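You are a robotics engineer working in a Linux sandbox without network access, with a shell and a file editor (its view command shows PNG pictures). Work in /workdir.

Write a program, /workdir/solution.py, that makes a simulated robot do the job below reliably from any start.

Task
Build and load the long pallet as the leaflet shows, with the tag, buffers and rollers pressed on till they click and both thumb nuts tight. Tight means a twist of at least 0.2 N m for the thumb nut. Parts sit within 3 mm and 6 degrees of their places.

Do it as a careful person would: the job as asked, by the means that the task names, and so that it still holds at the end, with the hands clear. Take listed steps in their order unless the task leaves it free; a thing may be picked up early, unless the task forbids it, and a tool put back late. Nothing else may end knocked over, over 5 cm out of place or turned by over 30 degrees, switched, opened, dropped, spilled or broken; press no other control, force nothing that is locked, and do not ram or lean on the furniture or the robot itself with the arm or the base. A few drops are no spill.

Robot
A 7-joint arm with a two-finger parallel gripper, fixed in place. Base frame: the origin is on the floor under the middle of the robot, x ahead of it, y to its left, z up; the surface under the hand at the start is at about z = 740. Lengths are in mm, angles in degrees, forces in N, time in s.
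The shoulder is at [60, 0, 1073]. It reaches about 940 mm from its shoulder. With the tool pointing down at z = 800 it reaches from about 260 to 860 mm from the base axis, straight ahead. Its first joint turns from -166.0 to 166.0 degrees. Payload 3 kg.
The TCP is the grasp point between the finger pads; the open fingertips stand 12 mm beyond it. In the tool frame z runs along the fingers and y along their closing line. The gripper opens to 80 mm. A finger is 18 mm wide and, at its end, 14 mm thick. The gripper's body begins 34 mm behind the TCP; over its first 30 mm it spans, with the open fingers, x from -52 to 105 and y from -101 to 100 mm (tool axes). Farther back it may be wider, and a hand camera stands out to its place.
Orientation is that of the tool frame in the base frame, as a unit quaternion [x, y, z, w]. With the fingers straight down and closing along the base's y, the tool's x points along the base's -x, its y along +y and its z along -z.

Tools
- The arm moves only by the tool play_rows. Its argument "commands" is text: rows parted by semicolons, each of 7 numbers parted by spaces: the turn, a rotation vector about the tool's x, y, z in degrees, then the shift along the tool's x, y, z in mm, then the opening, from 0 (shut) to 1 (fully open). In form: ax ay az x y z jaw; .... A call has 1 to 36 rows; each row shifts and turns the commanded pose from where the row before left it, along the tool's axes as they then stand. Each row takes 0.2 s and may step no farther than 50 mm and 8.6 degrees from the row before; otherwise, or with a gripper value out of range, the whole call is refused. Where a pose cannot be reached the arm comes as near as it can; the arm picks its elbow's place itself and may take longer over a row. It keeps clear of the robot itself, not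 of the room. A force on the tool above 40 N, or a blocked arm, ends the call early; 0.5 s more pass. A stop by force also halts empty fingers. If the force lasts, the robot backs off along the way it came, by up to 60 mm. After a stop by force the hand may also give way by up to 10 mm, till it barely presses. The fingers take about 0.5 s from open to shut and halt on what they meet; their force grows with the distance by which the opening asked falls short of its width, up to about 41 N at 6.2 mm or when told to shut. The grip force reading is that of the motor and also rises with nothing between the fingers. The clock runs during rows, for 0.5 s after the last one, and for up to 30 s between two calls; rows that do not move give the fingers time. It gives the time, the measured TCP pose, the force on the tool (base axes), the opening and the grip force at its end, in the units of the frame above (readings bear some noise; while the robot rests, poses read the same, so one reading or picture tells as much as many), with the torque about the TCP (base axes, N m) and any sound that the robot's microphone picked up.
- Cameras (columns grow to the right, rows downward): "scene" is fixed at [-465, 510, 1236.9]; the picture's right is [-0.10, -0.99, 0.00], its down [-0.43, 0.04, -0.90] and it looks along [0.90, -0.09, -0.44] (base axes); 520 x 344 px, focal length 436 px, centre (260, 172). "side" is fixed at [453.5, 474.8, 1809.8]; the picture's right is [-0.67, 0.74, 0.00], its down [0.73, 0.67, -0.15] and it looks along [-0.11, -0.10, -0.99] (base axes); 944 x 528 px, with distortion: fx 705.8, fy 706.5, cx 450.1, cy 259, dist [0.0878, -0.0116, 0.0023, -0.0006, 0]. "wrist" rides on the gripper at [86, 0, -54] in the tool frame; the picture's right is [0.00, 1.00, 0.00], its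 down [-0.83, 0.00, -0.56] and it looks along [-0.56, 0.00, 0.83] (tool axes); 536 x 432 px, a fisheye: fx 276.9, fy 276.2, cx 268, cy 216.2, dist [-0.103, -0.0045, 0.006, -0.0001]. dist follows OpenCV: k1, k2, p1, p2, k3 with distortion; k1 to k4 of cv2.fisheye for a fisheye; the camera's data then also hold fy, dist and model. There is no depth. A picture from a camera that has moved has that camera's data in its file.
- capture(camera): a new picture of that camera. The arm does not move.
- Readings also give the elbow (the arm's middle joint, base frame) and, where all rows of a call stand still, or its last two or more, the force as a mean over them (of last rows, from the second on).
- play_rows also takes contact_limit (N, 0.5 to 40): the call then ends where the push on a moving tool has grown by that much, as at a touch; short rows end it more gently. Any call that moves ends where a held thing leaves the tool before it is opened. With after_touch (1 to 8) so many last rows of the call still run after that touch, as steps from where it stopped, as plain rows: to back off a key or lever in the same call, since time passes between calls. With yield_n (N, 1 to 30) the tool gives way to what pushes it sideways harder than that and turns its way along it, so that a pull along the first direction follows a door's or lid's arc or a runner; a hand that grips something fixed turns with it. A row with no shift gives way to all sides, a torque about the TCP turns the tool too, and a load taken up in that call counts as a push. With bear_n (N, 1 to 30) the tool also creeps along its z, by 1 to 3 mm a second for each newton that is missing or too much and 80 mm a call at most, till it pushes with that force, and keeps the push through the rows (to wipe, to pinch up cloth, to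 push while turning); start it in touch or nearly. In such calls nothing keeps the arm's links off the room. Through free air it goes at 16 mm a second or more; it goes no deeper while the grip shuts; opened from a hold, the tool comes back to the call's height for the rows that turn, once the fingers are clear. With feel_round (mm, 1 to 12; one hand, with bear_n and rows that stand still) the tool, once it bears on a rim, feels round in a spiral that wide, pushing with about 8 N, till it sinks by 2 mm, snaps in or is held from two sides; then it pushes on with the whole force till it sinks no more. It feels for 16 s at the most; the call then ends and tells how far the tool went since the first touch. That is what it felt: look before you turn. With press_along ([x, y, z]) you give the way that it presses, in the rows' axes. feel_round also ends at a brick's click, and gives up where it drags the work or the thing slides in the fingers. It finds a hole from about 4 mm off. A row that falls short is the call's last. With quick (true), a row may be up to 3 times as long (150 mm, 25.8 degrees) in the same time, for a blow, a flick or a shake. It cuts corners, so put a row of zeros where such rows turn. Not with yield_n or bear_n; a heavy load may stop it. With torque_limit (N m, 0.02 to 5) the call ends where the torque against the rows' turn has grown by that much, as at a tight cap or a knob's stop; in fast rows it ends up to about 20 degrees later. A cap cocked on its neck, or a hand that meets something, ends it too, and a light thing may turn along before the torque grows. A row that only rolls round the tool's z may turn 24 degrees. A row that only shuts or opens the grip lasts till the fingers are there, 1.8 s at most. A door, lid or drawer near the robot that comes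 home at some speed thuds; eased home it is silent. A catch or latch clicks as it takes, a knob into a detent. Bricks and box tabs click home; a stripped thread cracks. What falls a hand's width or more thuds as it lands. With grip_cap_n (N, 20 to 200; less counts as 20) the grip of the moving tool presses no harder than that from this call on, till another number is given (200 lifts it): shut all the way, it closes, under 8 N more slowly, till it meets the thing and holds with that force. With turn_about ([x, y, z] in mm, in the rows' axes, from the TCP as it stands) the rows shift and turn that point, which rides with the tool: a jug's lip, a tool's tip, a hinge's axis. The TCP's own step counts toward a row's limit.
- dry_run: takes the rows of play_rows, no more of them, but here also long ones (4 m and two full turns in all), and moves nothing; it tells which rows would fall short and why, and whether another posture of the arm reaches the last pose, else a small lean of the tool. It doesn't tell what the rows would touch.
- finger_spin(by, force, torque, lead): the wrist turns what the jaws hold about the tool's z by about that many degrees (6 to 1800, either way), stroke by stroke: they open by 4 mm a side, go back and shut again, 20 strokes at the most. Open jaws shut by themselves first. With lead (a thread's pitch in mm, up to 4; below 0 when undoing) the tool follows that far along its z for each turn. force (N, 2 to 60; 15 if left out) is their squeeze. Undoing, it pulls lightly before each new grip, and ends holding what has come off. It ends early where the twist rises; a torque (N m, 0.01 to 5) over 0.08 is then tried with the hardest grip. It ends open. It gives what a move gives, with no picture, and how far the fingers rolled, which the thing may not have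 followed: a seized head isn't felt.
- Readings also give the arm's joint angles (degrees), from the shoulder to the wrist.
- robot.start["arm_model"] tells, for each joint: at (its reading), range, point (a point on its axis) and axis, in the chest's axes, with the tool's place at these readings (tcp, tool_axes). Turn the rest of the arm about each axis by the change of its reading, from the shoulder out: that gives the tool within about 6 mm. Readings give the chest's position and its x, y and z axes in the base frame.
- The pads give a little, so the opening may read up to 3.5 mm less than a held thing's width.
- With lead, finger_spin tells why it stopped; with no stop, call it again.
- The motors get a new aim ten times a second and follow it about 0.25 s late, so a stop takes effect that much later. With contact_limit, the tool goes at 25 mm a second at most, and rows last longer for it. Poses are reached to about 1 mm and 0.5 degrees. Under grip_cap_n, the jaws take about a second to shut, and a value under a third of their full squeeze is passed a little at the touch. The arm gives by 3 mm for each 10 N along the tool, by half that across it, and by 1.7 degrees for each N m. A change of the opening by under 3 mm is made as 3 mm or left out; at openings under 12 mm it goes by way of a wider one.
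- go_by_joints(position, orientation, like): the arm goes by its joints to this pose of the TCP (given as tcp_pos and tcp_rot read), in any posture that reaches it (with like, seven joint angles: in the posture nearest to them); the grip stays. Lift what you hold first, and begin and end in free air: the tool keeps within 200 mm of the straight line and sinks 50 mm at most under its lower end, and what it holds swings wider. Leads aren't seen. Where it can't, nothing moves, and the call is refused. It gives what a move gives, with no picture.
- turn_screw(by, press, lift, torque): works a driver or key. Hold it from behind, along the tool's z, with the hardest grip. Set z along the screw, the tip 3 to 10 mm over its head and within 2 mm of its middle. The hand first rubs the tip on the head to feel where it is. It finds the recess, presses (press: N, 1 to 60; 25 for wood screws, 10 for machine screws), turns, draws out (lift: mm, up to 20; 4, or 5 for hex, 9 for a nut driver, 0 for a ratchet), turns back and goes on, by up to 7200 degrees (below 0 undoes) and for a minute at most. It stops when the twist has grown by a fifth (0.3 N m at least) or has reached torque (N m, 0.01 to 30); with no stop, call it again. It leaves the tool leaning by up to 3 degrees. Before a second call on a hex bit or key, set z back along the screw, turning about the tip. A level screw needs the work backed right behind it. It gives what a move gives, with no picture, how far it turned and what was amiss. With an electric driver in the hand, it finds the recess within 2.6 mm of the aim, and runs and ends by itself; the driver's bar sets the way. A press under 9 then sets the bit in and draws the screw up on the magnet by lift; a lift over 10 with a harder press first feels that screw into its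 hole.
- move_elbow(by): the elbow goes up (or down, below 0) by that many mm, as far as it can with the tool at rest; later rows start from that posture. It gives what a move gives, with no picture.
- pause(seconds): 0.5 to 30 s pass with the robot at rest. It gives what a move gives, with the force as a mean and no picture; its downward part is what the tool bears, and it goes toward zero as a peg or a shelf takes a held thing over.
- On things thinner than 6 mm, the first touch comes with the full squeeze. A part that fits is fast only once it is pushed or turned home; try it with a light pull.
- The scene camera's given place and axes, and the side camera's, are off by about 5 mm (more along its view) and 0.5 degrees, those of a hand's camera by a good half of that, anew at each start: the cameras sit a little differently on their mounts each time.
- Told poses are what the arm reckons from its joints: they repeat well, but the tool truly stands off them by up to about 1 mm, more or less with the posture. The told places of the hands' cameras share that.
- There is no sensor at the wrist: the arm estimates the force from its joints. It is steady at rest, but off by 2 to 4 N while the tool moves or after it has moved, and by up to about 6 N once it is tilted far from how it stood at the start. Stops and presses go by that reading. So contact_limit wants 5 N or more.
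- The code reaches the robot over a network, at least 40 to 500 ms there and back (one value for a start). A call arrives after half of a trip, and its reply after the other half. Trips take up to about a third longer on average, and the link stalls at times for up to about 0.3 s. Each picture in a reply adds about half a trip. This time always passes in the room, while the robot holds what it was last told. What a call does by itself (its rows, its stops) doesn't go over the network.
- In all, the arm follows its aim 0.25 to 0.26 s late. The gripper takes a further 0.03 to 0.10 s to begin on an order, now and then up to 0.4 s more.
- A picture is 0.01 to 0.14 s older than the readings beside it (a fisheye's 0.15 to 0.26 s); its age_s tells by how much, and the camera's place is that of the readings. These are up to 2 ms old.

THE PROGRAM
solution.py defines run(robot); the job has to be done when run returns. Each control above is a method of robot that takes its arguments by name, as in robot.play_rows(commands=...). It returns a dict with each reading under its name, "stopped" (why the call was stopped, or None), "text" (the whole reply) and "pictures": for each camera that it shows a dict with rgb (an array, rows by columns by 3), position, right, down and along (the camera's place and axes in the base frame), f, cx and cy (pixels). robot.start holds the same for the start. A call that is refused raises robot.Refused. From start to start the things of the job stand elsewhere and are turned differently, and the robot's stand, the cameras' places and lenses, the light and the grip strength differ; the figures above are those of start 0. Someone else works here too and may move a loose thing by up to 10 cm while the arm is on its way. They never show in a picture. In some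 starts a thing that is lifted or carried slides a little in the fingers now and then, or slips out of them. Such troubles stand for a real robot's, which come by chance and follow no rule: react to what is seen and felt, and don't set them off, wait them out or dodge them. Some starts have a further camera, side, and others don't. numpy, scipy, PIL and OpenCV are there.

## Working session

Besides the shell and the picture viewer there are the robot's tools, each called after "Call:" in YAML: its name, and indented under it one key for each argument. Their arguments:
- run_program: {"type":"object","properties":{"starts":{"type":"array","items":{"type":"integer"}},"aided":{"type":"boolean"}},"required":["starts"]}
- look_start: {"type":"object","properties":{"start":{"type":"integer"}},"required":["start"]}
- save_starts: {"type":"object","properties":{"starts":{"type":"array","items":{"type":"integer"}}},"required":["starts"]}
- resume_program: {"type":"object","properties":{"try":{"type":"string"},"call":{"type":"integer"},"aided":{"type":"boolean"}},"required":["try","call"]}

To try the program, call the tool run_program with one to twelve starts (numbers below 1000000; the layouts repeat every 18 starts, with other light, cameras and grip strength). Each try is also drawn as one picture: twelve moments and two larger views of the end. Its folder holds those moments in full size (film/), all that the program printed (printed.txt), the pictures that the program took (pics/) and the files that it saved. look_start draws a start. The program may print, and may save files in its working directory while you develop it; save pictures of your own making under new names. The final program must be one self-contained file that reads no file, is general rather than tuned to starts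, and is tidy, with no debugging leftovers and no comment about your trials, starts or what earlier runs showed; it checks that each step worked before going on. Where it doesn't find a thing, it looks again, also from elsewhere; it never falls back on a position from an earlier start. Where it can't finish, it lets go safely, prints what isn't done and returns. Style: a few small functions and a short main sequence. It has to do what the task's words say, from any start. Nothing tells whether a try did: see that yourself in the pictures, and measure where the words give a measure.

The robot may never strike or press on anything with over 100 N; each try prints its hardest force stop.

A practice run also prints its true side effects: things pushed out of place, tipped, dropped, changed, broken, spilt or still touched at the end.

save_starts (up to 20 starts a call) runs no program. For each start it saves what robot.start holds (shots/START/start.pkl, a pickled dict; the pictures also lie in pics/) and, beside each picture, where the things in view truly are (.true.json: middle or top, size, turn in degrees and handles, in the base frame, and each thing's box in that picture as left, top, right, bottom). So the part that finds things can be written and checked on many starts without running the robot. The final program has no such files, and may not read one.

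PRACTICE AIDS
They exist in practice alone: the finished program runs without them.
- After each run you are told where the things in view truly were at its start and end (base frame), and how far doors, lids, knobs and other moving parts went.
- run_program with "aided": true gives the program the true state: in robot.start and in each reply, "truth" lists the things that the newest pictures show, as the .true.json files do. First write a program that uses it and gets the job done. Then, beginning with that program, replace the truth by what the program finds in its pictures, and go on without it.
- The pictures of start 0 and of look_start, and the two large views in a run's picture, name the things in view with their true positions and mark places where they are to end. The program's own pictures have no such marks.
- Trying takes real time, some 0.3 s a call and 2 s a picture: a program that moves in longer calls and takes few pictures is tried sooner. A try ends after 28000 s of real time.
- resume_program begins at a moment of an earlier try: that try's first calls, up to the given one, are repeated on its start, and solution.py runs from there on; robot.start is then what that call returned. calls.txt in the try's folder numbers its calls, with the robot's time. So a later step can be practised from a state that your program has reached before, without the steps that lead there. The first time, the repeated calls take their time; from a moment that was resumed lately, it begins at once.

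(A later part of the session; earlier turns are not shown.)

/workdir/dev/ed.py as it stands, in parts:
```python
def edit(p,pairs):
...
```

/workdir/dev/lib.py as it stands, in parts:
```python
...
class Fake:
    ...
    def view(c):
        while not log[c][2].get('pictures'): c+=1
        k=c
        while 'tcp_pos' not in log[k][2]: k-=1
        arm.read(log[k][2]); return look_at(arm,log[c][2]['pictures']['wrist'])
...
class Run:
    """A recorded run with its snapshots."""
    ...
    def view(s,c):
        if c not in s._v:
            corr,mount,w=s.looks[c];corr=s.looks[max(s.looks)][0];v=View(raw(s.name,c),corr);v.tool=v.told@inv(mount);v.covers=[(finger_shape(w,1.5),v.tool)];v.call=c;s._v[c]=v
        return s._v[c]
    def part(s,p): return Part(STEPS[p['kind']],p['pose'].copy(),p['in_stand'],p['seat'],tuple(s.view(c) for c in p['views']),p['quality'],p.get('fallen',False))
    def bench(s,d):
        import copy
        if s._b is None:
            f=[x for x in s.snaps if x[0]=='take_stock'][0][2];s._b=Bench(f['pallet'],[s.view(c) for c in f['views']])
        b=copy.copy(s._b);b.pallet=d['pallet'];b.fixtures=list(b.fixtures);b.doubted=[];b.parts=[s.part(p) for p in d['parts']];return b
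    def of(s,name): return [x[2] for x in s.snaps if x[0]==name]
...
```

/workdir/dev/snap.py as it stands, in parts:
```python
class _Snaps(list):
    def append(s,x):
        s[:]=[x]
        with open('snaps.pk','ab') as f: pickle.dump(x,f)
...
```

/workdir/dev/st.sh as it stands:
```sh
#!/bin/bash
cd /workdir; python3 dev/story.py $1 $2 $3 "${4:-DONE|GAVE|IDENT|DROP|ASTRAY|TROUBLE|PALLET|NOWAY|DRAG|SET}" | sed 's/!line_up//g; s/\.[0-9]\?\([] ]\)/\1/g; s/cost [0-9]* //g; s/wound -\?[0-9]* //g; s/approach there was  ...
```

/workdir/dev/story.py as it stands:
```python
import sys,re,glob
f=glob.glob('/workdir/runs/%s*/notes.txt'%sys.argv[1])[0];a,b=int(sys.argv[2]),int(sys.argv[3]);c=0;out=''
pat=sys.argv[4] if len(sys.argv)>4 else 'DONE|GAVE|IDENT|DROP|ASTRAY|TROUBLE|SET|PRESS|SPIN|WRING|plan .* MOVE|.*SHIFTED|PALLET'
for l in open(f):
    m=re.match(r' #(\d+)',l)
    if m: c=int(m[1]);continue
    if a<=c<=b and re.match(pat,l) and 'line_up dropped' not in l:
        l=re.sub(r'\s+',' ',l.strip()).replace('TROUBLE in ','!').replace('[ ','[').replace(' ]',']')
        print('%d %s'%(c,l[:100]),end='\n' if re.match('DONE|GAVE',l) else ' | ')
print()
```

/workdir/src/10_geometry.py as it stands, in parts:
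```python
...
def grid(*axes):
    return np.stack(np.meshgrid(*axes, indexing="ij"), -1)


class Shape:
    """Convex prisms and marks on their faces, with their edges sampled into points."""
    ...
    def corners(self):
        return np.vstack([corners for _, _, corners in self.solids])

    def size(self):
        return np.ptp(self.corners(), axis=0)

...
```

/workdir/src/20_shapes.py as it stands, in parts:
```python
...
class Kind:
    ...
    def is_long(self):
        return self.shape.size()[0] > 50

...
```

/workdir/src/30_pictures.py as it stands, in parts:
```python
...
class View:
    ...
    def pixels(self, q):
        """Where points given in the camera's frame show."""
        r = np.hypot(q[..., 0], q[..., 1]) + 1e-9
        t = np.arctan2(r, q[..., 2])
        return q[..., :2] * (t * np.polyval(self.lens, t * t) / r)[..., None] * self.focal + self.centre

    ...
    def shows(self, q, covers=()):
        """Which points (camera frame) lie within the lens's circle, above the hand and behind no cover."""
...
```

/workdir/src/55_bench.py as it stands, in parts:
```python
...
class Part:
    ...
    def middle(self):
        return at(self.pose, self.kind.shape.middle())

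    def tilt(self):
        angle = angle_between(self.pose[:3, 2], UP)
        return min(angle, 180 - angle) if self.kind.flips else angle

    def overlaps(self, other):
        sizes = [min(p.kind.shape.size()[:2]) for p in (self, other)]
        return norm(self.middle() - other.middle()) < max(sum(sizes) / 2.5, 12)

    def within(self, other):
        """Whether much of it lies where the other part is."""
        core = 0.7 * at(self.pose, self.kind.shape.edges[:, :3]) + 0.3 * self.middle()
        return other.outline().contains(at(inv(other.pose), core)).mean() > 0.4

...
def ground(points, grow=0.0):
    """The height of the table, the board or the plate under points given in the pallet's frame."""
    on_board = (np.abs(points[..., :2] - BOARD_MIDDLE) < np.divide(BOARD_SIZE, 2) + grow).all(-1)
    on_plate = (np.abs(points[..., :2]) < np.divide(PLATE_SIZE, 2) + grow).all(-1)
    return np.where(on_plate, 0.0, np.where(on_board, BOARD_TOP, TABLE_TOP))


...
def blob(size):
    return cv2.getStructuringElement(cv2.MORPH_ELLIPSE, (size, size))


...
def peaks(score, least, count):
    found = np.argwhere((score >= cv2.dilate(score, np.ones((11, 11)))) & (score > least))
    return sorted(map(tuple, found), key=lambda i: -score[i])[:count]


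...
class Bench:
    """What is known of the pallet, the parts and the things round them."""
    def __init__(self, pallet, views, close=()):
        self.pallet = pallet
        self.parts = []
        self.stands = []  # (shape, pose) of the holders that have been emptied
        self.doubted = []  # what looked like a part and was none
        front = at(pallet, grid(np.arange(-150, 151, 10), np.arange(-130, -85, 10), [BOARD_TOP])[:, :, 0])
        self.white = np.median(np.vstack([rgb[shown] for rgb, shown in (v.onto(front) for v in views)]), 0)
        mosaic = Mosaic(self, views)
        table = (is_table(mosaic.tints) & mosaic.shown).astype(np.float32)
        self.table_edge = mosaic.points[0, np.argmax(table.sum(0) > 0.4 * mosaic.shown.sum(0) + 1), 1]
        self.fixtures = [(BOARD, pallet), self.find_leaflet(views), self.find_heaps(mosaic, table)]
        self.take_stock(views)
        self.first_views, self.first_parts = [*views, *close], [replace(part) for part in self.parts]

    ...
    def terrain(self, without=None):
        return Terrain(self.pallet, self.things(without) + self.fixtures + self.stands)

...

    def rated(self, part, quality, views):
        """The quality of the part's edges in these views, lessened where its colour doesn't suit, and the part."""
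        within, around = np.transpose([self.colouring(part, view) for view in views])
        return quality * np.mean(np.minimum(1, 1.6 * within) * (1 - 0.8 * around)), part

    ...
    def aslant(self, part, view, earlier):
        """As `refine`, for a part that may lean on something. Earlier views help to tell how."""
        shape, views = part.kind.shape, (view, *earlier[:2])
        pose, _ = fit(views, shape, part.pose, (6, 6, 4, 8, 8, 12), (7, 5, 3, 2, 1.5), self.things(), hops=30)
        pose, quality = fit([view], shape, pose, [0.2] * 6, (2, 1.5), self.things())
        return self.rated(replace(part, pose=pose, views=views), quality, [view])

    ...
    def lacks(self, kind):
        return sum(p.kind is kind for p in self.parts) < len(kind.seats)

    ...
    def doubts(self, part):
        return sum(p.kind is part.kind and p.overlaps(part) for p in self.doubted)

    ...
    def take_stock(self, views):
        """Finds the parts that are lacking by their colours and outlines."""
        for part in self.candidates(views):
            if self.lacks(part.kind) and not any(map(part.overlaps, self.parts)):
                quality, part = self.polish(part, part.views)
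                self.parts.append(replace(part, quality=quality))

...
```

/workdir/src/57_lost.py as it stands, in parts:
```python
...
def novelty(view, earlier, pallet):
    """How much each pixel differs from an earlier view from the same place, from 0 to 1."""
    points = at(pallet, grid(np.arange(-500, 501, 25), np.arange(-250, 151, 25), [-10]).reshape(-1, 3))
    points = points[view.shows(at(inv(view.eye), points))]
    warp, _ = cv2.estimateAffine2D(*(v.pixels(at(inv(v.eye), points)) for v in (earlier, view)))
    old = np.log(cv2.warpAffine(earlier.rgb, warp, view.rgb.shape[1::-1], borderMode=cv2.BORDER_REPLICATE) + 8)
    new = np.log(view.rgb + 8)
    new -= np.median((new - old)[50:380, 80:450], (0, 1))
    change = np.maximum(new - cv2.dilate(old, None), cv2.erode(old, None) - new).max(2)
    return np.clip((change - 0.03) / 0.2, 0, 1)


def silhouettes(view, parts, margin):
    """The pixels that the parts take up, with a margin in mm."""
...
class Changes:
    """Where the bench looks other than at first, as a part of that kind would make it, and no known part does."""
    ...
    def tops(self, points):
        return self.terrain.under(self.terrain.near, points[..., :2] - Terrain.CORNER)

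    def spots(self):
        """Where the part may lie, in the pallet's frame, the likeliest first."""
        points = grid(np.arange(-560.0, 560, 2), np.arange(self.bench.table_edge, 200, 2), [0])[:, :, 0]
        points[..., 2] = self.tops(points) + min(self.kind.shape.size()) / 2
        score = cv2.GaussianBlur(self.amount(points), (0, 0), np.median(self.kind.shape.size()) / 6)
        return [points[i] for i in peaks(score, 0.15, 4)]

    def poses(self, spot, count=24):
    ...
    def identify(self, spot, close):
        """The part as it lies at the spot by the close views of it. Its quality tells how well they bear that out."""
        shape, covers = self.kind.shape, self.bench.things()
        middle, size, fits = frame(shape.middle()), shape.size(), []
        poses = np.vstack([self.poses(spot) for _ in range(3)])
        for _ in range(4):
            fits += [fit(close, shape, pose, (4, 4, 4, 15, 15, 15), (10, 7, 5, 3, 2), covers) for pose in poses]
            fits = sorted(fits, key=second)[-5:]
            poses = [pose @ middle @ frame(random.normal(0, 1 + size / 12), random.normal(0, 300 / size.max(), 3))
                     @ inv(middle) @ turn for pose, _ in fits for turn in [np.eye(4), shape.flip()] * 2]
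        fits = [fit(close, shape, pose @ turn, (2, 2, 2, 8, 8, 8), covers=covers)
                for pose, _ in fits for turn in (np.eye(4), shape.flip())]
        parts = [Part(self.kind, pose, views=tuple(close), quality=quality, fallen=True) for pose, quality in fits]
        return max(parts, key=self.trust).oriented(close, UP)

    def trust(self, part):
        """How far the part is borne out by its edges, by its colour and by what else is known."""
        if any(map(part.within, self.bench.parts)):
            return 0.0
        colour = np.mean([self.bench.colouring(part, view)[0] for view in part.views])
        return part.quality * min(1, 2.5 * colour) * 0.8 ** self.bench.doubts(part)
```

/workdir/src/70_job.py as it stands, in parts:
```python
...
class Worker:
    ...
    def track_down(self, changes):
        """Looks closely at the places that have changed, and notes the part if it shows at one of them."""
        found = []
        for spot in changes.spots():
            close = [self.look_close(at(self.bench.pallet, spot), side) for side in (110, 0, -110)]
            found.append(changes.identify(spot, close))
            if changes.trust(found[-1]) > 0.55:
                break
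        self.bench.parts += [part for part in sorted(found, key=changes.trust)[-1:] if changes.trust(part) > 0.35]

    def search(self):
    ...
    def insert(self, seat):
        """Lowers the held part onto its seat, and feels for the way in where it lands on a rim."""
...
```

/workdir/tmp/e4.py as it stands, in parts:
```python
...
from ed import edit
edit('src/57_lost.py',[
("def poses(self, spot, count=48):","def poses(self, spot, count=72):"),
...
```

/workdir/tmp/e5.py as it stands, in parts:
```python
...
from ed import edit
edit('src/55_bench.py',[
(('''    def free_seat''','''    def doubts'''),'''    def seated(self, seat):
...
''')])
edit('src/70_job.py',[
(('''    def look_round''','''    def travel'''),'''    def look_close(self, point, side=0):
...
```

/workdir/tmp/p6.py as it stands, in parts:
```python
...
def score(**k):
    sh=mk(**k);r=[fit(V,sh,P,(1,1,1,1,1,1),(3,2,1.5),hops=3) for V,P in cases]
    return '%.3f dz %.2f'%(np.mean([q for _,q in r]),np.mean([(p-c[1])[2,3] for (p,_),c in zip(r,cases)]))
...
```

View /workdir/tmp/a.png

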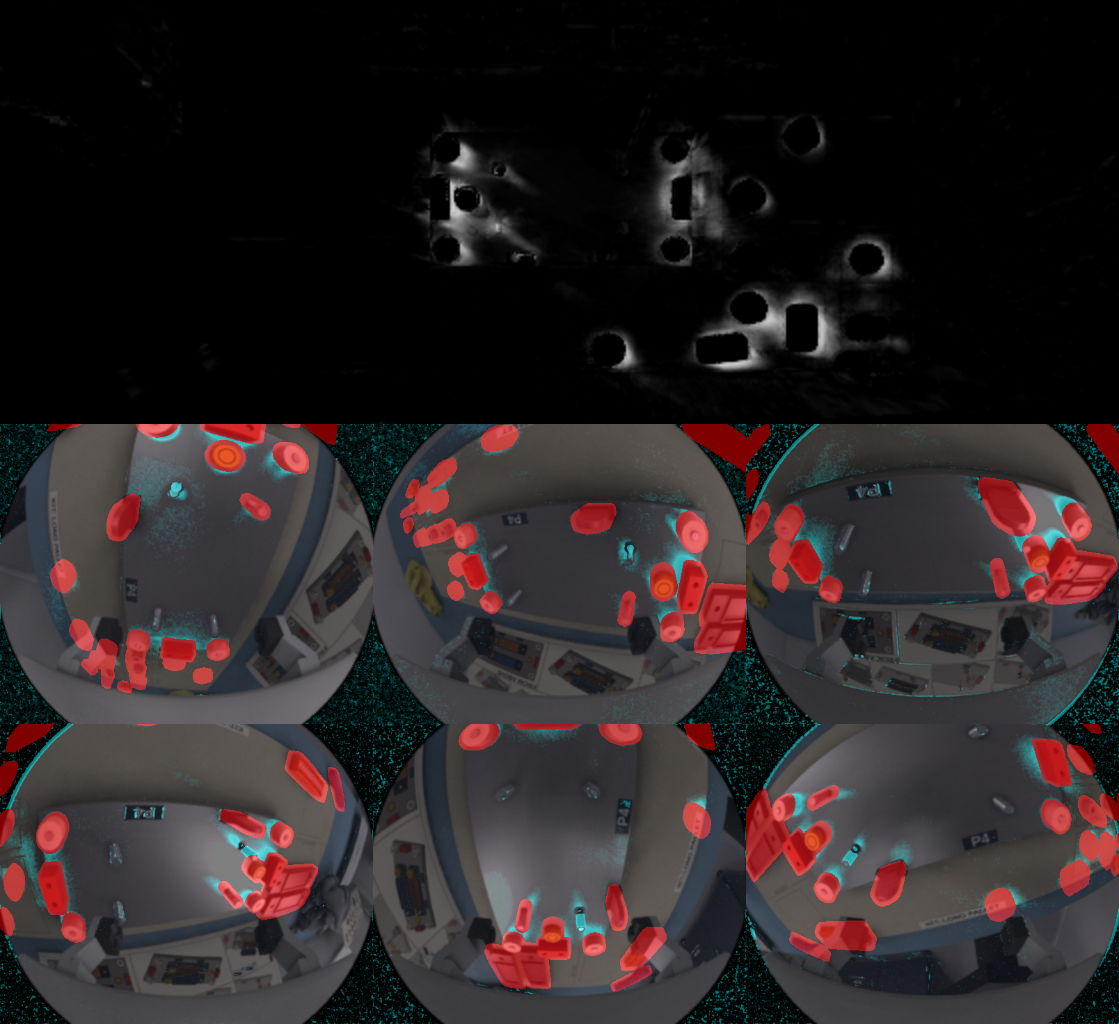

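```bash
cd /workdir; ls runs | tr '\n' ' '; cat > dev/spots.py <<'E'
"""Caches every recorded search for a part with the true place of what is lost."""
import sys; sys.path.insert(0,'/workdir/dev')
from lib import *
def cases(pat,grey=True):
    for f in sorted(sum([glob.glob('/workdir/runs/%s_start*'%p) for p in pat.split(',')],[])):
        try: r=Run(os.path.basename(f))
        except Exception as e: print(f,e);continue
        seen=set()
        for d in r.of('spots'):
            kind=STEPS[d['kind']]
            if grey is not None and grey!=(np.hypot(*kind.tint[:2])<=0.3): continue
            T={}
            for c in d['views']:
                for t in r.log[c][2].get('truth') or []:
                    if kind.name.split()[-1] in t['name'] and 'holder' not in t['name'] and 'stand' not in t['name']: T[t['name'],tuple(np.round(np.array(t['centre'])/6))]=t
            known=[at(p['pose'],STEPS[p['kind']].shape.middle()) for p in d['parts']]
            lost=[t for t in T.values() if min([norm(k-t['centre']) for k in known],default=99)>8 and t['centre'][2]>700]
            if not lost: continue
            pos=at(inv(d['pallet']),lost[0]['centre']);key=(kind.name,*np.round(pos/10))
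            if key in seen: continue
            seen.add(key)
            b=r.bench(d);b.first_views=[r.view(c) for c in d['first']];b.first_parts=[r.part(p) for p in d['first_parts']]
            yield r,d,b,kind,[r.view(c) for c in d['views']],pos,lost[0]
            r._v={c:v for c,v in r._v.items() if c not in d['views']}
if __name__=='__main__':
    for r,d,b,kind,views,pos,t in cases(sys.argv[1]):
        C=Changes(b,views,kind);s=C.spots()
        print(r.name,d['views'][0],t['name'],pos.round(),t['tilt'],[int(norm((p-pos)[:2])) for p in s],flush=True)
E
time python3 dev/spots.py 018,019,020
```

```text
002_start8 003_start8 004_start8 005_start0 006_start0 007_start0 007_start10 007_start13 007_start14 007_start16 007_start4 007_start5 007_start9 008_start0 009_start0 010_start12 011_start19 011_start20 011_start21 011_start22 011_start23 011_start24 011_start27 011_start28 011_start31 011_start32 012_start22 012_start3 013_start19 013_start20 013_start22 013_start3 013_start32 014_start19 014_start22 014_start3 014_start32 015_start36 015_start37 015_start38 015_start40 015_start41 015_start42 015_start43 015_start45 015_start47 015_start49 015_start50 015_start51 016_start51 017_start51 018_start54 018_start55 018_start57 018_start58 018_start60 018_start62 018_start64 018_start66 018_start67 018_start69 018_start70 018_start71 019_start72 019_start73 019_start74 019_start75 019_start76 019_start77 019_start78 019_start81 019_start82 019_start85 019_start86 019_start88 020_start100 020_start90 020_start91 020_start92 020_start93 020_start94 020_start95 020_start96 020_start97 020_start98 020_start99 /workdir/runs/018_start54 [Errno 2] No such file or directory: '/workdir/runs/018_start54/log.pkl'
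/workdir/runs/018_start55 [Errno 2] No such file or directory: '/workdir/runs/018_start55/log.pkl'
018_start57 527 corner roller [-84.  28.   6.] 0 [205, 6, 49, 305]
018_start57 905 corner roller [-63. -44.   6.] 0 [187, 104, 5, 252]
018_start57 1080 sensor flag [ 70. -80.   2.] 0 [90, 3, 133, 185]
018_start57 1441 dowel pin [280. -73.  -1.] 0 [179, 206, 335, 192]
/workdir/runs/018_start58 [Errno 2] No such file or directory: '/workdir/runs/018_start58/log.pkl'
/workdir/runs/018_start60 [Errno 2] No such file or directory: '/workdir/runs/018_start60/log.pkl'
/workdir/runs/018_start62 [Errno 2] No such file or directory: '/workdir/runs/018_start62/log.pkl'
/workdir/runs/018_start64 [Errno 2] No such file or directory: '/workdir/runs/018_start64/log.pkl'
018_start66 266 corner roller [101. -34.   6.] 0 [5, 111, 203, 206]
018_start66 332 sensor flag [-14. -64.  19.] 0 [201, 3, 100, 131]
018_start66 464 nest block [  1. -29.  32.] 0 [1, 224, 199, 225]
/workdir/runs/018_start67 [Errno 2] No such file or directory: '/workdir/runs/018_start67/log.pkl'
/workdir/runs/018_start69 [Errno 2] No such file or directory: '/workdir/runs/018_start69/log.pkl'
/workdir/runs/018_start70 [Errno 2] No such file or directory: '/workdir/runs/018_start70/log.pkl'
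018_start71 226 sensor flag [-19. -60.  14.] 119 [7, 240, 94, 126]
018_start71 307 dowel pin [-43.  24.  16.] 0 [295, 3, 71, 58]
018_start71 424 nest block [-79.   0.  25.] 1 [40, 24, 61, 165]
019_start74 47 sensor flag [ 8. -0.  8.] 90 [0]
019_start74 157 dowel pin [13. -0.  3.] 90 [7, 440]
019_start75 47 dowel pin [11. -1.  4.] 90 [3]
019_start75 91 dowel pin [-6.  5.  3.] 90 [7]
019_start75 190 sensor flag [ 4. -1.  9.] 90 [1]
019_start75 232 sensor flag [-19.  23.   9.] 90 [1]
019_start76 300 nest block [   0. -119.  -10.] 0 [3, 261, 174, 139]
019_start86 270 nest block [-250.   65.  -10.] 0 [345, 161, 174, 254]
020_start100 194 corner roller [152. -34. -11.] 0 [3, 254, 83, 256]
020_start100 260 sensor flag [-39. -59.  19.] 0 [75, 244, 113, 1]
020_start100 366 dowel pin [189. -50.  14.] 0 [48, 294, 147, 301]
020_start100 421 dowel pin [196. -28. -14.] 90 [12, 70, 299, 168]
020_start100 480 dowel pin [ 225. -120.  -14.] 90 [9, 33, 345, 146]
020_start100 538 dowel pin [ 217. -127.  -14.] 90 [10, 33, 340, 137]
020_start100 674 nest block [-133.  -38.   19.] 24 [26, 47, 107, 234]
020_start100 746 nest block [-149.  -75.    1.] 90 [38, 129, 117, 260]
020_start100 846 nest block [-132.  -92.    1.] 90 [27, 148, 126, 250]
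020_start100 886 nest block [-136.  -89.    1.] 90 [29, 143, 251, 124]
020_start100 969 nest block [-118. -106.    1.] 90 [26, 167, 136, 243]
020_start100 1012 nest block [-101. -123.    1.] 90 [14, 194, 153, 240]
020_start100 1052 nest block [ -83. -131.    1.] 90 [10, 210, 159, 230]
020_start100 1096 nest block [ -62. -137.    1.] 90 [21, 231, 119, 170]
020_start100 1138 nest block [ -47. -141.    1.] 90 [24, 240, 128, 175]
020_start100 1178 nest block [ -21. -129.  -10.] 0 [28, 252, 172, 131]
020_start90 123 corner roller [114.  51.  10.] 0 [6, 226, 208, 195]
020_start90 204 corner roller [167. -30. -11.] 180 [6, 268, 268, 99]
020_start90 360 nest block [  1. -29.   8.] 0 [1, 221, 109, 277]
020_start91 267 corner roller [114.  50.   9.] 0 [9, 208, 179, 226]
020_start91 364 sensor flag [-25. -91. -17.] 90 [0, 148, 106, 192]
020_start91 406 sensor flag [-42. -93. -17.] 90 [1, 96, 143, 207]
020_start91 446 sensor flag [ -57. -108.  -17.] 90 [1, 99, 151, 221]
020_start91 492 sensor flag [ -48. -105.  -17.] 90 [2, 102, 151, 212]
020_start91 612 sensor flag [  42. -123.  -17.] 90 [4, 213, 178, 122]
020_start91 803 dowel pin [159. -44. -15.] 90 [10, 10, 265, 75]
020_start91 943 nest block [-82.  52.  20.] 10 [38, 131, 304, 190]
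020_start91 1008 nest block [-20. -28.  23.] 12 [14, 204, 119, 143]
020_start93 230 corner roller [157. -22. -11.] 0 [258, 257, 120, 118]
020_start93 483 dowel pin [-34. -32.  16.] 0 [2, 245, 72, 228]
020_start93 571 nest block [-250.   65.  -10.] 0 [162, 349, 174, 106]
020_start94 172 corner roller [-119.   35.    9.] 90 [8, 55, 428, 224]
020_start94 331 sensor flag [131. -93.   1.] 0 [3, 245, 263, 149]
020_start95 339 dowel pin [-62. -29.   7.] 0 [44, 287, 339, 75]
020_start96 233 sensor flag [-18. -68.   1.] 21 [1, 245, 98, 133]
020_start96 291 sensor flag [ -34. -102.  -16.] 90 [2, 254, 107, 153]
020_start97 314 dowel pin [152. -49. -14.] 90 [3, 258, 79, 69]
020_start97 412 nest block [-187.   41.    8.] 14 [40, 280, 410, 200]
020_start97 467 nest block [-182.   30.   57.] 90 [22, 108, 40, 88]
020_start98 231 sensor flag [ 268. -117.    2.] 0 [7, 384, 397, 80]
020_start98 361 nest block [-16. -19.  23.] 13 [20, 207, 303, 241]
020_start99 227 dowel pin [148. -48.  -1.] 0 [6, 63, 140, 254]
020_start99 295 nest block [-9. 11. 20.] 59 [11, 183, 193, 172]
020_start99 353 nest block [-4.  6.  8.] 0 [20, 184, 186, 166]
020_start99 428 nest block [-240.  -26.  -10.] 0 [38, 261, 73, 145]
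020_start99 500 nest block [  -2. -121.   57.] 90 [25, 184, 174, 160]
real	8m21.072s
user	9m48.739s
sys	0m2.670s
```

```bash
cd /workdir; mkdir -p tmp/cases; cat > tmp/mk.py <<'E'
import sys; sys.path.insert(0,'/workdir/dev')
from spots import *
for r,d,b,kind,views,pos,t in cases(sys.argv[1],None):
    if 'block' in t['name'] and r.name.endswith('100') and d['views'][0]>900: continue
    looks={c:r.looks[c] for c in [*d['views'],*d['first']]};looks[max(r.looks)]=r.looks[max(r.looks)]
    idents=[x for x in r.of('identify') if x['views']==d['views'] and x['kind']==d['kind']]
    for x in idents:
        for c in x['close']: looks[c]=r.looks[c]
    fx=[([(n,o,c) for n,o,c in s.solids],p) for s,p in b.fixtures]
    pickle.dump(dict(name=r.name,d=d,looks=looks,pos=pos,t=t,edge=b.table_edge,fixtures=fx,idents=[(x['spot'],x['close']) for x in idents]),open('tmp/cases/%s_%04d_%d.pk'%(r.name,d['views'][0],d['kind']),'wb'))
E
(python3 tmp/mk.py 018,019 > tmp/mk1.txt 2>&1 &) ; time python3 tmp/mk.py 020; sleep 20; ls tmp/cases | wc -l
cat > dev/cases.py <<'E'
import sys; sys.path.insert(0,'/workdir/dev')
from lib import *
def load(f):
    c=pickle.load(open(f,'rb'));d=c['d'];r=Run.__new__(Run);r.name=c['name'];r.looks=c['looks'];r._v={}
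    b=Bench.__new__(Bench);b.pallet=d['pallet'];b.white=d['white'];b.table_edge=c['edge'];b.stands=[];b.doubted=[];b.fixtures=[];b.in_vain=[]
    for solids,p in c['fixtures']:
        s=Shape(1000);s.solids=solids;b.fixtures.append((s,p))
    part=lambda p:r.part(dict(p,views=[]))
    b.parts=[part(p) for p in d['parts']];b.first_parts=[part(p) for p in d['first_parts']];b.first_views=[r.view(k) for k in d['first']]
    c.update(r=r,b=b,kind=STEPS[d['kind']],views=[r.view(k) for k in d['views']],label=os.path.basename(f)[:-5].replace('_start',' '));return c
def each(grey=None,part=None):
    fs=sorted(glob.glob('/workdir/tmp/cases/*.pk'))
    if part: fs=fs[part[0]::part[1]]
    for f in fs:
        if grey is None or grey==(np.hypot(*STEPS[int(f[-4])].tint[:2])<=0.3): yield load(f)
E
```

```text
115
real	6m3.791s
user	6m1.780s
sys	0m2.821s
```

```bash
cd /workdir; cat > tmp/s1.py <<'E'
import sys; sys.path.insert(0,'/workdir/dev')
from cases import *
def both(view, earlier, pallet):
    points = at(pallet, grid(np.arange(-500, 501, 25), np.arange(-250, 151, 25), [-10]).reshape(-1, 3))
    points = points[view.shows(at(inv(view.eye), points))]
    warp, _ = cv2.estimateAffine2D(*(v.pixels(at(inv(v.eye), points)) for v in (earlier, view)))
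    old = np.log(cv2.warpAffine(earlier.rgb, warp, view.rgb.shape[1::-1], borderMode=cv2.BORDER_REPLICATE) + 8)
    new = np.log(view.rgb + 8)
    new -= np.median((new - old)[50:380, 80:450], (0, 1))
    change = np.maximum(new - cv2.dilate(old, None), cv2.erode(old, None) - new).max(2)
    return np.clip((change - 0.03) / 0.2, 0, 1),old,new
def steep(im):
    im=im.mean(2);return np.abs(im-cv2.GaussianBlur(im,(0,0),2))
def grad(im):
    im=cv2.GaussianBlur(im.mean(2),(0,0),.7);return cv2.morphologyEx(im,cv2.MORPH_GRADIENT,None)
V={}
for c in each(True,(int(sys.argv[1]),2)):
    b,kind,pos=c['b'],c['kind'],c['pos'];C=Changes.__new__(Changes);C.bench,C.views,C.kind,C.terrain=b,c['views'],kind,b.terrain();M={}
    for view,earlier in zip(c['views'],b.first_views):
        known = silhouettes(view, b.first_parts, 7) | silhouettes(view, b.parts, 3)
        n,old,new=both(view,earlier,b.pallet)
        e=np.clip((steep(new)-cv2.dilate(steep(old),None)-.01)/.04,0,1)*~known
        g=np.clip((grad(new)-cv2.dilate(grad(old),None)-.04)/.12,0,1)*~known
        for name,m in dict(base=n,steep=e,grad=g,nsteep=n*cv2.dilate(e,blob(7)),ngrad=n*cv2.dilate(g,blob(7)),ngrad13=n*cv2.dilate(g,blob(13))).items():
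            M.setdefault(name,[]).append((255*np.dstack([m*~known,1.-known])).astype(np.uint8))
    points = grid(np.arange(-560.0, 560, 2), np.arange(b.table_edge, 200, 2), [0])[:, :, 0]
    points[..., 2] = C.tops(points) + min(kind.shape.size()) / 2
    out=[]
    pre=[]
    for view in C.views:
        q=at(inv(view.eye)@b.pallet,points);pre.append((view.pixels(q).astype(np.float32),view.shows(q)[...,None]/255))
    for name,maps in M.items():
        total=sum(cv2.remap(m,px,None,cv2.INTER_LINEAR)*s for m,(px,s) in zip(maps,pre));a=total[...,0]/(total[...,1]+.7)
        s=cv2.GaussianBlur(a,(0,0),np.median(kind.shape.size())/6);P=peaks(s,0.01,12)
        hit=[norm((points[i]-pos)[:2])<(48 if kind is BLOCK else 15) for i in P]
        far=[s[i] for i in P if norm((points[i]-pos)[:2])>(90 if kind is BLOCK else 30)]
        out.append('%s %2s %.2f/%.2f'%(name[:6],hit.index(True) if any(hit) else '-',s[P[hit.index(True)]] if any(hit) else 0,max(far,default=0)))
    print(c['label'].ljust(13),kind.name[-5:],' | '.join(o.split(' ',1)[1] for o in out),flush=True)
E
(python3 tmp/s1.py 0 > tmp/o0.txt 2>&1 &); time python3 tmp/s1.py 1 > tmp/o1.txt 2>&1; sleep 10; echo base steep grad nsteep ngrad ngrad13; sort tmp/o0.txt tmp/o1.txt
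```

```text
base steep grad nsteep ngrad ngrad13
018 57_0527   oller  1 0.76/0.91 |  0 0.70/0.32 |  0 0.62/0.29 |  0 0.73/0.66 |  0 0.71/0.61 |  1 0.75/0.79
018 57_0905   oller  2 0.66/0.90 |  1 0.58/0.68 |  1 0.50/0.61 |  2 0.63/0.69 |  1 0.61/0.68 |  2 0.66/0.79
018 57_1080   flag  1 0.83/0.92 |  1 0.46/0.58 |  1 0.36/0.52 |  0 0.74/0.74 |  1 0.68/0.69 |  1 0.79/0.83
018 57_1441   dowel  6 0.69/0.95 |  - 0.00/0.78 |  - 0.00/0.65 |  6 0.60/0.89 |  6 0.55/0.84 |  5 0.62/0.92
018 66_0266   oller  0 0.70/0.54 |  0 0.55/0.09 |  0 0.53/0.13 |  0 0.67/0.13 |  0 0.65/0.20 |  0 0.69/0.25
018 66_0332   flag  1 0.62/0.63 |  0 0.19/0.09 |  0 0.24/0.17 |  0 0.43/0.15 |  0 0.43/0.28 |  0 0.53/0.34
018 66_0464   block  0 0.94/0.47 |  0 0.27/0.17 |  1 0.21/0.11 |  0 0.72/0.06 |  0 0.47/0.02 |  0 0.61/0.04
018 71_0226   flag  0 0.73/0.65 |  0 0.24/0.10 |  - 0.00/0.18 |  0 0.50/0.11 |  0 0.50/0.29 |  0 0.62/0.34
018 71_0307   dowel  1 0.73/0.77 |  0 0.64/0.26 |  0 0.69/0.30 |  0 0.71/0.26 |  0 0.70/0.44 |  0 0.73/0.49
018 71_0424   block  0 0.79/0.41 |  2 0.19/0.13 |  2 0.19/0.06 |  2 0.34/0.11 |  2 0.30/0.09 |  2 0.39/0.12
019 74_0047   flag  0 0.81/0.07 |  0 0.45/0.11 |  0 0.42/0.13 |  0 0.69/0.06 |  0 0.64/0.06 |  0 0.73/0.06
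019 74_0157   dowel  0 0.75/0.21 |  0 0.79/0.30 |  0 0.86/0.16 |  0 0.75/0.20 |  0 0.75/0.17 |  0 0.75/0.18
019 75_0047   dowel  0 0.74/0.12 |  0 0.78/0.23 |  0 0.86/0.14 |  0 0.74/0.12 |  0 0.74/0.11 |  0 0.74/0.11
019 75_0091   dowel  0 0.73/0.14 |  0 0.78/0.22 |  0 0.86/0.10 |  0 0.73/0.13 |  0 0.73/0.14 |  0 0.73/0.14
019 75_0190   flag  0 0.79/0.11 |  0 0.45/0.10 |  0 0.41/0.05 |  0 0.66/0.06 |  0 0.61/0.05 |  0 0.70/0.05
019 75_0232   flag  0 0.78/0.09 |  0 0.48/0.10 |  0 0.43/0.05 |  0 0.68/0.07 |  0 0.63/0.06 |  0 0.73/0.08
019 76_0300   block  0 0.93/0.42 |  - 0.00/0.16 |  - 0.00/0.08 |  - 0.00/0.11 |  - 0.00/0.12 |  - 0.00/0.15
019 86_0270   block  9 0.14/0.32 |  - 0.00/0.14 |  - 0.00/0.08 |  - 0.00/0.11 |  - 0.00/0.12 |  - 0.00/0.15
020 100_0194  oller  0 0.63/0.42 |  0 0.57/0.11 |  0 0.50/0.13 |  0 0.61/0.12 |  0 0.60/0.20 |  0 0.63/0.24
020 100_0260  flag  3 0.37/0.50 |  - 0.00/0.17 |  5 0.09/0.17 |  0 0.22/0.16 |  1 0.18/0.27 |  1 0.28/0.31
020 100_0366  dowel  - 0.00/0.71 |  - 0.00/0.21 |  - 0.00/0.30 |  - 0.00/0.29 |  - 0.00/0.43 |  - 0.00/0.49
020 100_0421  dowel  0 0.74/0.72 |  0 0.65/0.21 |  0 0.83/0.29 |  0 0.74/0.26 |  0 0.74/0.43 |  0 0.74/0.48
020 100_0480  dowel  0 0.74/0.70 |  0 0.75/0.20 |  0 0.86/0.29 |  0 0.74/0.29 |  0 0.74/0.43 |  0 0.74/0.49
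020 100_0538  dowel  0 0.74/0.70 |  0 0.71/0.22 |  0 0.86/0.28 |  0 0.74/0.33 |  0 0.74/0.40 |  0 0.74/0.46
020 100_0674  block  0 0.88/0.42 |  1 0.28/0.14 |  1 0.26/0.05 |  0 0.64/0.13 |  0 0.52/0.10 |  0 0.66/0.12
020 100_0746  block  0 0.91/0.42 |  0 0.36/0.15 |  1 0.26/0.06 |  0 0.81/0.13 |  1 0.60/0.09 |  1 0.79/0.11
020 100_0846  block  0 0.91/0.42 |  1 0.34/0.15 |  1 0.26/0.23 |  0 0.81/0.13 |  1 0.61/0.10 |  1 0.80/0.12
020 100_0886  block  0 0.91/0.42 |  1 0.35/0.15 |  1 0.26/0.22 |  0 0.81/0.13 |  1 0.62/0.09 |  1 0.80/0.12
020 90_0123   oller  0 0.52/0.38 |  0 0.25/0.13 |  0 0.21/0.12 |  0 0.44/0.08 |  0 0.40/0.18 |  0 0.50/0.22
020 90_0204   oller  0 0.73/0.41 |  0 0.59/0.16 |  0 0.55/0.13 |  0 0.68/0.14 |  0 0.67/0.20 |  0 0.71/0.23
020 90_0360   block  0 0.93/0.33 |  2 0.26/0.11 |  2 0.22/0.05 |  1 0.62/0.05 |  1 0.50/0.03 |  1 0.64/0.10
020 91_0267   oller  0 0.48/0.40 |  0 0.23/0.17 |  0 0.20/0.14 |  0 0.41/0.16 |  0 0.37/0.20 |  0 0.46/0.23
020 91_0364   flag  0 0.89/0.49 |  - 0.00/0.13 |  - 0.00/0.18 |  0 0.59/0.15 |  1 0.53/0.26 |  0 0.66/0.31
020 91_0406   flag  0 0.89/0.51 |  - 0.00/0.13 |  - 0.00/0.18 |  0 0.62/0.17 |  1 0.50/0.28 |  0 0.69/0.33
020 91_0446   flag  0 0.90/0.50 |  - 0.00/0.15 |  - 0.00/0.19 |  1 0.58/0.15 |  1 0.53/0.27 |  0 0.72/0.32
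020 91_0492   flag  0 0.90/0.51 |  - 0.00/0.13 |  - 0.00/0.19 |  0 0.64/0.15 |  1 0.52/0.29 |  0 0.72/0.34
020 91_0612   flag  0 0.88/0.50 |  1 0.39/0.14 |  1 0.36/0.18 |  0 0.64/0.15 |  0 0.59/0.28 |  0 0.75/0.33
020 91_0803   dowel  0 0.80/0.67 |  0 0.71/0.22 |  0 0.78/0.32 |  0 0.74/0.25 |  0 0.74/0.43 |  0 0.77/0.47
020 91_0943   block  0 0.94/0.34 |  2 0.30/0.32 |  1 0.28/0.28 |  - 0.00/0.18 |  - 0.00/0.38 |  - 0.00/0.19
020 91_1008   block  0 0.93/0.43 |  2 0.25/0.15 |  - 0.00/0.09 |  1 0.48/0.06 |  2 0.38/0.10 |  2 0.51/0.03
020 93_0230   oller  - 0.00/0.41 |  - 0.00/0.20 |  - 0.00/0.13 |  - 0.00/0.12 |  - 0.00/0.19 |  - 0.00/0.23
020 93_0483   dowel  0 0.76/0.67 |  0 0.70/0.23 |  0 0.76/0.28 |  0 0.75/0.26 |  0 0.75/0.42 |  0 0.76/0.46
020 93_0571   block  7 0.14/0.33 |  - 0.00/0.15 |  - 0.00/0.10 |  - 0.00/0.12 |  - 0.00/0.12 |  - 0.00/0.15
020 94_0172   oller  0 0.79/0.39 |  0 0.40/0.21 |  0 0.42/0.13 |  0 0.68/0.09 |  0 0.68/0.20 |  0 0.77/0.23
020 94_0331   flag  0 0.88/0.50 |  0 0.41/0.12 |  0 0.45/0.16 |  0 0.77/0.16 |  0 0.74/0.27 |  0 0.84/0.32
020 95_0339   dowel  8 0.51/0.72 |  0 0.33/0.23 |  0 0.34/0.34 |  0 0.43/0.29 |  1 0.42/0.46 |  2 0.47/0.54
020 96_0233   flag  0 0.76/0.62 |  0 0.29/0.09 |  0 0.33/0.19 |  0 0.57/0.15 |  0 0.55/0.28 |  0 0.67/0.33
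020 96_0291   flag  0 0.91/0.62 |  - 0.00/0.07 |  0 0.42/0.16 |  - 0.00/0.13 |  - 0.00/0.25 |  - 0.00/0.31
020 97_0314   dowel  0 0.72/0.71 |  0 0.66/0.21 |  0 0.63/0.31 |  0 0.72/0.37 |  0 0.70/0.43 |  0 0.72/0.47
020 97_0412   block  0 0.84/0.29 |  0 0.31/0.14 |  0 0.24/0.09 |  0 0.59/0.12 |  0 0.48/0.12 |  0 0.63/0.13
020 97_0467   block  0 0.70/0.45 |  0 0.24/0.18 |  0 0.21/0.14 |  0 0.50/0.20 |  0 0.44/0.18 |  0 0.56/0.22
020 98_0231   flag  0 0.62/0.51 |  0 0.31/0.10 |  0 0.32/0.17 |  0 0.59/0.15 |  0 0.56/0.28 |  0 0.61/0.33
020 98_0361   block  0 0.92/0.44 |  1 0.27/0.15 |  1 0.20/0.07 |  0 0.79/0.13 |  1 0.46/0.09 |  1 0.61/0.11
020 99_0227   dowel  0 0.76/0.75 |  0 0.34/0.28 |  2 0.22/0.30 |  0 0.66/0.28 |  0 0.46/0.42 |  0 0.63/0.46
020 99_0295   block  0 0.92/0.32 |  - 0.00/0.14 |  0 0.32/0.03 |  - 0.00/0.10 |  - 0.00/0.05 |  - 0.00/0.07
020 99_0353   block  0 0.92/0.33 |  - 0.00/0.17 |  - 0.00/0.06 |  - 0.00/0.08 |  - 0.00/0.06 |  - 0.00/0.05
020 99_0428   block  0 0.88/0.88 |  - 0.00/0.33 |  - 0.00/0.31 |  - 0.00/0.63 |  - 0.00/0.59 |  - 0.00/0.72
020 99_0500   block  0 0.86/0.33 |  0 0.35/0.18 |  0 0.31/0.13 |  0 0.62/0.17 |  0 0.57/0.14 |  0 0.69/0.20
real	1m41.403s
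user	1m42.644s
sys	0m0.572s
```

```bash
cd /workdir; dev/st.sh 020_start97 380 800 | cut -c1-2200; dev/st.sh 020_start100 340 1250 | cut -c1-2600;  dev/st.sh 020_start91 300 700 | cut -c1-1500; dev/st.sh 020_start96 400 1500 | cut -c1-1800
```

```text
 +block 409 DROP block 6 of 16 | 444 IDENT block [-185 39 5] tilt 165 trust 0.55 | 459 SET DOWN [-179 30 56] | 462 !approach it was not where it had been seen | 499 IDENT block [-148 40 4] tilt 163 trust 0.05 | 505 IDENT block [-145 -5 43] tilt 114 trust 0.09 | 511 IDENT block [-166 46 13] tilt 85 trust 0.11 | 517 IDENT block [-110 -8 11] tilt 95 trust 0.24 | 548 SET DOWN [-239 15 -8] |  +block 581 DROP nut 8 of 16 | 618 IDENT nut [201 39 -8] tilt 0 trust 0.76 |  +nut 648 DROP nut 15 of 18 | 683 IDENT nut [104 -27 8] tilt 179 trust 0.65 | 683 NOWAY nut [104 -27 8] | 685 NOWAY nut [104 -27 8] | 688 DRAG by [18 -31 0] | 688 !noroom | 723 IDENT nut [104 -27 8] tilt 179 trust 0.64 | 723 NOWAY nut [104 -27 8] | 725 NOWAY nut [104 -27 8] | 728 DRAG by [18 -31 0] | 728 !noroom | 763 IDENT nut [105 -27 8] tilt 179 trust 0.64 | 763 NOWAY nut [105 -27 8] | 765 NOWAY nut [106 -27 8] | 768 DRAG by [18 -31 0] | 768 !noroom |  
 +dowel 363 DROP dowel 5 of 17 | 398 IDENT dowel [206 -86 -13] tilt 29 trust 0.14 | 404 IDENT dowel [-114 -10 -2] tilt 79 trust 0.50 | 410 IDENT dowel [92 -166 -20] tilt 89 trust 0.11 | 416 IDENT dowel [-105 39 -6] tilt 69 trust 0.50 | 416 NOWAY dowel [-105 39 -6] | 418 !approach it was not where it had been seen | 453 IDENT dowel [195 -27 -13] tilt 89 trust 0.59 | 468 SET DOWN [220 -120 -12] | 474 NOWAY dowel [219 -120 -15] | 477 DRAG by [36 0 0] | 477 !noroom | 512 IDENT dowel [224 -120 -13] tilt 89 trust 0.55 | 529 SET DOWN [220 -120 -13] | 532 NOWAY dowel [219 -119 -17] | 535 DRAG by [-31 -18 0] | 535 !noroom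 | 570 IDENT dowel [217 -126 -13] tilt 89 trust 0.53 | 576 IDENT dowel [205 -83 -18] tilt 52 trust 0.16 | 582 IDENT dowel [-111 -6 -1] tilt 51 trust 0.31 | 588 IDENT dowel [72 -165 -18] tilt 89 trust 0.06 | 603 SET DOWN [220 -119 -13] |  +dowel  +block 663 SET DOWN [-240 -45 -7] | 671 DROP block 8 of 16 | 706 IDENT block [-109 -47 32] tilt 136 trust 0.27 | 712 IDENT block [-63 -45 6] tilt 85 trust 0.19 | 720 IDENT block [-158 -32 10] tilt 171 trust 0.27 | 726 IDENT block [117 0 31] tilt 93 trust 0.18 | 743 !approach it was not found | 778 IDENT block [-150 -74 1] tilt 90 trust 0.65 | 778 NOWAY block [-150 -74 1] | 780 NOWAY block [-149 -74 1] | 783 DRAG by [0 36 0] | 783 !noroom | 818 IDENT block [-151 -73 1] tilt 90 trust 0.55 | 824 IDENT block [-172 -54 2] tilt 90 trust 0.36 | 830 IDENT block [-115 -78 20] tilt 146 trust 0.30 | 836 IDENT block [38 -9 11] tilt 165 trust 0.19 | 836 NOWAY block [-151 -73 1] | 838 NOWAY block [-151 -73 1] | 841 DRAG by [-0 -36 0] | 841 !noroom | 878 IDENT block [-133 -92 2] tilt 90 trust 0.60 | 878 NOWAY block [-133 -92 2] | 880 NOWAY block [-133 -92 2] | 883 DRAG by [0 36 0] | 883 !noroom | 918 IDENT block [-136 -88 1] tilt 90 trust 0.59 | 918 NOWAY block [-136 -88 1] | 920 NOWAY block [-136 -89 1] | 923 DRAG by [0 36 0] | 923 !noroom | 958 IDENT block [-137 -88 2] tilt 90 trust 0.65 | 958 NOWAY block [-137 -88 2] | 960 NOWAY block [-137 -88 2] | 963 DRAG by [-0 -36 0] | 963 !noroom | 1002 IDENT block [-119 -105 1] tilt 90 trust 0.63 | 1002 NOWAY block [-119 -105 1] | 1004 NOWAY block [-118 -106 1] | 1007 DRAG by [-0 -36 0] | 1007 !noroom | 1044 IDENT block [-101 -123 2] tilt 90 trust 0.58 | 1044 NOWAY block [-101 -123 2] | 1046 NOWAY block [-101 -123 2] | 1049 DRAG by [18 -31 0] | 1049 !noroom | 1086 IDENT block [-83 -130 2] tilt 90 trust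 0.62 | 1086 NOWAY block [-83 -130 2] | 1088 NOWAY block [-83 -130 2] | 1091 DRAG by [18 -31 0] | 1091 !noroom | 1128 IDENT block [-61 -136 2] tilt 90 trust 0.60 | 1128 NOWAY blo
 +roller  +roller  +roller 361 DROP flag 26 of 29 | 396 IDENT flag [-24 -90 -15] tilt 88 trust 0.73 | 396 NOWAY flag [-24 -90 -15] | 398 NOWAY flag [-24 -91 -15] | 401 DRAG by [-31 18 0] | 401 !noroom | 438 IDENT flag [-40 -93 -15] tilt 89 trust 0.75 | 438 NOWAY flag [-40 -93 -15] | 440 NOWAY flag [-40 -93 -15] | 443 DRAG by [-36 0 0] | 443 !noroom | 478 IDENT flag [-56 -107 -15] tilt 89 trust 0.74 | 489  the part slipped out of the fingers | 524 IDENT flag [-47 -105 -15] tilt 88 trust 0.71 | 539 SET DOWN [39 -119 -15] | 556 SET DOWN [40 -120 -14] | 572 SET DOWN [36 -122 -14] | 585 SET DOWN [36 -122 -14] | 599 SET DOWN [40 -119 -14] | 609 !set_down the part slipped out of the fingers | 644 IDENT flag [42 -123 -15] tilt 89 trust 0.74 | 659 SET DOWN [39 -120 -15] | 672 SET DOWN [39 -120 -14] | 683 !set_down the part slipped out of the fingers |  
 +dowel  +block 443 SET DOWN [-239 15 -9] |  +block  +nut  +nut 522 DROP blue strip 12 of 18 | 557 IDENT blue strip [-69 22 29] tilt 126 trust 0.56 | 557 NOWAY blue strip [-69 22 29] | 559 NOWAY blue strip [-70 22 29] | 562 DRAG by [-36 0 0] | 562 !noroom | 597 IDENT blue strip [-67 12 24] tilt 148 trust 0.73 | 597 NOWAY blue strip [-67 12 24] | 599 NOWAY blue strip [-68 13 23] | 602 DRAG by [-36 0 0] | 602 !noroom | 637 IDENT blue strip [-67 13 23] tilt 149 trust 0.69 | 637 NOWAY blue strip [-67 13 23] | 639 NOWAY blue strip [-67 13 23] | 642 DRAG by [-36 0 0] | 642 !noroom | 677 IDENT blue strip [-67 13 23] tilt 148 trust 0.74 | 677 NOWAY blue strip [-67 13 23] | 679 NOWAY blue strip [-67 13 23] | 682 DRAG by [-18 -31 0] | 682 !noroom | 717 IDENT blue strip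 [-65 12 23] tilt 148 trust 0.71 | 717 NOWAY blue strip [-65 12 23] | 719 NOWAY blue strip [-66 12 23] | 722 DRAG by [-18 -31 0] | 722 !noroom | 757 IDENT blue strip [-63 12 23] tilt 148 trust 0.75 | 757 NOWAY blue strip [-63 12 23] | 759 NOWAY blue strip [-63 12 23] | 762 DRAG by [-18 -31 0] | 762 !noroom | 799 IDENT blue strip [-55 -0 21] tilt 88 trust 0.56 | 799 NOWAY blue strip [-55 -0 21] | 801 NOWAY blue strip [-55 -0 21] | 804 DRAG by [-36 0 0] | 804 !noroom | 839 IDENT blue strip [-69 -15 29] tilt 77 trust 0.57 | 839 NOWAY blue strip [-69 -15 29] | 841 NOWAY blue strip [-70 -15 29] | 844 DRAG by [-36 0 0] | 844 !noroom | 879 IDENT blue strip [-70 -19 29] tilt 80 trust 0.60 | 879 NOWAY blue strip [-70 -19 29] | 881 NOWAY blue strip [-71 -19 29] | 884 DRAG by [-31 -18 0] | 884 !noroom | 921 IDENT blue strip [-69 -14 27] tilt 25 trust 0.64 | 921 NOWAY blue strip [-69 -14 27] | 923 NOWAY blue strip [-69 -14 27] | 926 DRAG by [-18 -31 0] | 926 !noroom | 965 IDENT blue strip [-64 -7 25] tilt 22 trust 0.66 |  +blue
```

```bash
cd /workdir; rm -rf tmp/src_v5; cp -r src tmp/src_v5; cat > tmp/e1.py <<'E'
import sys; sys.path.insert(0,'/workdir/dev')
from ed import edit
edit('src/55_bench.py',[
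("""        self.doubted = []  # what looked like a part and was none
""","""        self.doubted = []  # what looked like a part and was none
        self.searched = []  # spots that have been looked at in vain
        self.dragged = []  # from where and which way parts have been dragged
"""),
("""    def rated(self, part, quality, views):""",'''    def footing(self, kind, pose):
        """1 for a part above the ground or in its own hole, and less the deeper it would be sunk into the ground."""
        points = at(inv(self.pallet) @ pose, kind.shape.corners())
        floors = [z for *spot, z in kind.seats if z < 0 and norm(points.mean(0)[:2] - spot) < 6]
        depth = (min(floors, default=ground(points, -3)) - points[:, 2]).max()
        return np.exp(-(max(depth - 1, 0) / 4) ** 2)

    def rated(self, part, quality, views):'''),
("return self.rated(replace(part, pose=pose, views=views), quality, [view])",
 "return self.rated(replace(part, pose=pose, views=views), quality * self.footing(part.kind, pose), [view])"),
("if self.lacks(part.kind) and not any(map(part.overlaps, self.parts)):",
 "if self.lacks(part.kind) and not any(part.overlaps(p) or part.within(p) for p in self.parts):"),
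])
edit('src/57_lost.py',[
('''from the same place, from 0 to 1."""''','''from the same place, from 0 to 1. Soft shadows count less."""'''),
("""    return np.clip((change - 0.03) / 0.2, 0, 1)
""","""    crisp_old, crisp_new = (np.abs((image - cv2.GaussianBlur(image, (0, 0), 2)).mean(2)) for image in (old, new))
    crisp = cv2.dilate(crisp_new - cv2.dilate(crisp_old, None), blob(7))
    return np.clip((change - 0.03) / 0.2, 0, 1) * np.interp(crisp, (0.01, 0.05), (0.5, 1))
"""),
("""        return [points[i] for i in peaks(score, 0.15, 4)]
""","""        found = [(score[i] * 0.6 ** sum(norm(points[i] - spot) < 20 for spot in self.bench.searched), points[i])
                 for i in peaks(score, 0.1, 12)]
        return [spot for _, spot in sorted(found, key=first, reverse=True)[:4]]
"""),
("fits = sorted(fits, key=second)[-5:]","fits = sorted(fits, key=lambda pair: pair[1] * self.bench.footing(self.kind, pair[0]))[-5:]"),
("""        return part.quality * min(1, 2.5 * colour) * 0.8 ** self.bench.doubts(part)""",
"""        footing = self.bench.footing(part.kind, part.pose)
        return part.quality * min(1, 2.5 * colour) * footing * 0.8 ** self.bench.doubts(part)"""),
])
edit('src/70_job.py',[
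("""                break
        self.bench.parts += [part for""","""                break
            self.bench.searched.append(spot)
        self.bench.parts += [part for"""),
])
E
python3 tmp/e1.py; sed -i 's/b.in_vain=\[\]/b.searched=[];b.dragged=[]/' dev/cases.py; sed -i 's/b.doubted=\[\];b.parts/b.doubted=[];b.searched=[];b.dragged=[];b.parts/' dev/lib.py
cat > tmp/s2.py <<'E'
import sys,os; sys.path.insert(0,'/workdir/dev')
from cases import *
for c in each(None,(int(sys.argv[1]),2)):
    b,kind,pos,r=c['b'],c['kind'],c['pos'],c['r'];C=Changes(b,c['views'],kind);S=C.spots()
    lim=48 if kind.is_long() else 18
    hit=[norm((s-pos)[:2])<lim for s in S];out=[]
    for spot,close in c['idents'][:4]:
        near=norm((spot-pos)[:2])<lim
        if not near and (len(out)>1 or kind.is_long()): continue
        if near and any(hit): spot=S[hit.index(True)]
        p=C.identify(spot,[r.view(k) for k in close]);e=norm(at(inv(b.pallet),p.middle())-pos)
        out.append('%s e%.0f t%d/%d %.2f f%.2f'%('T' if near else 'x',e,p.tilt(),c['t']['tilt'],C.trust(p),b.footing(kind,p.pose)) if near else 'x%.2f'%C.trust(p))
    print(c['label'].ljust(13),kind.name[-5:],hit.index(True) if any(hit) else '-',' | '.join(out),flush=True)
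E
(python3 tmp/s2.py 0 > tmp/o0.txt 2>&1 &); time python3 tmp/s2.py 1 > tmp/o1.txt 2>&1; sleep 30; sort tmp/o0.txt tmp/o1.txt
```

```text
Still running in the background as job /tmp/bash_jobs.1000/e3a07decc31e (pid 15361).
```

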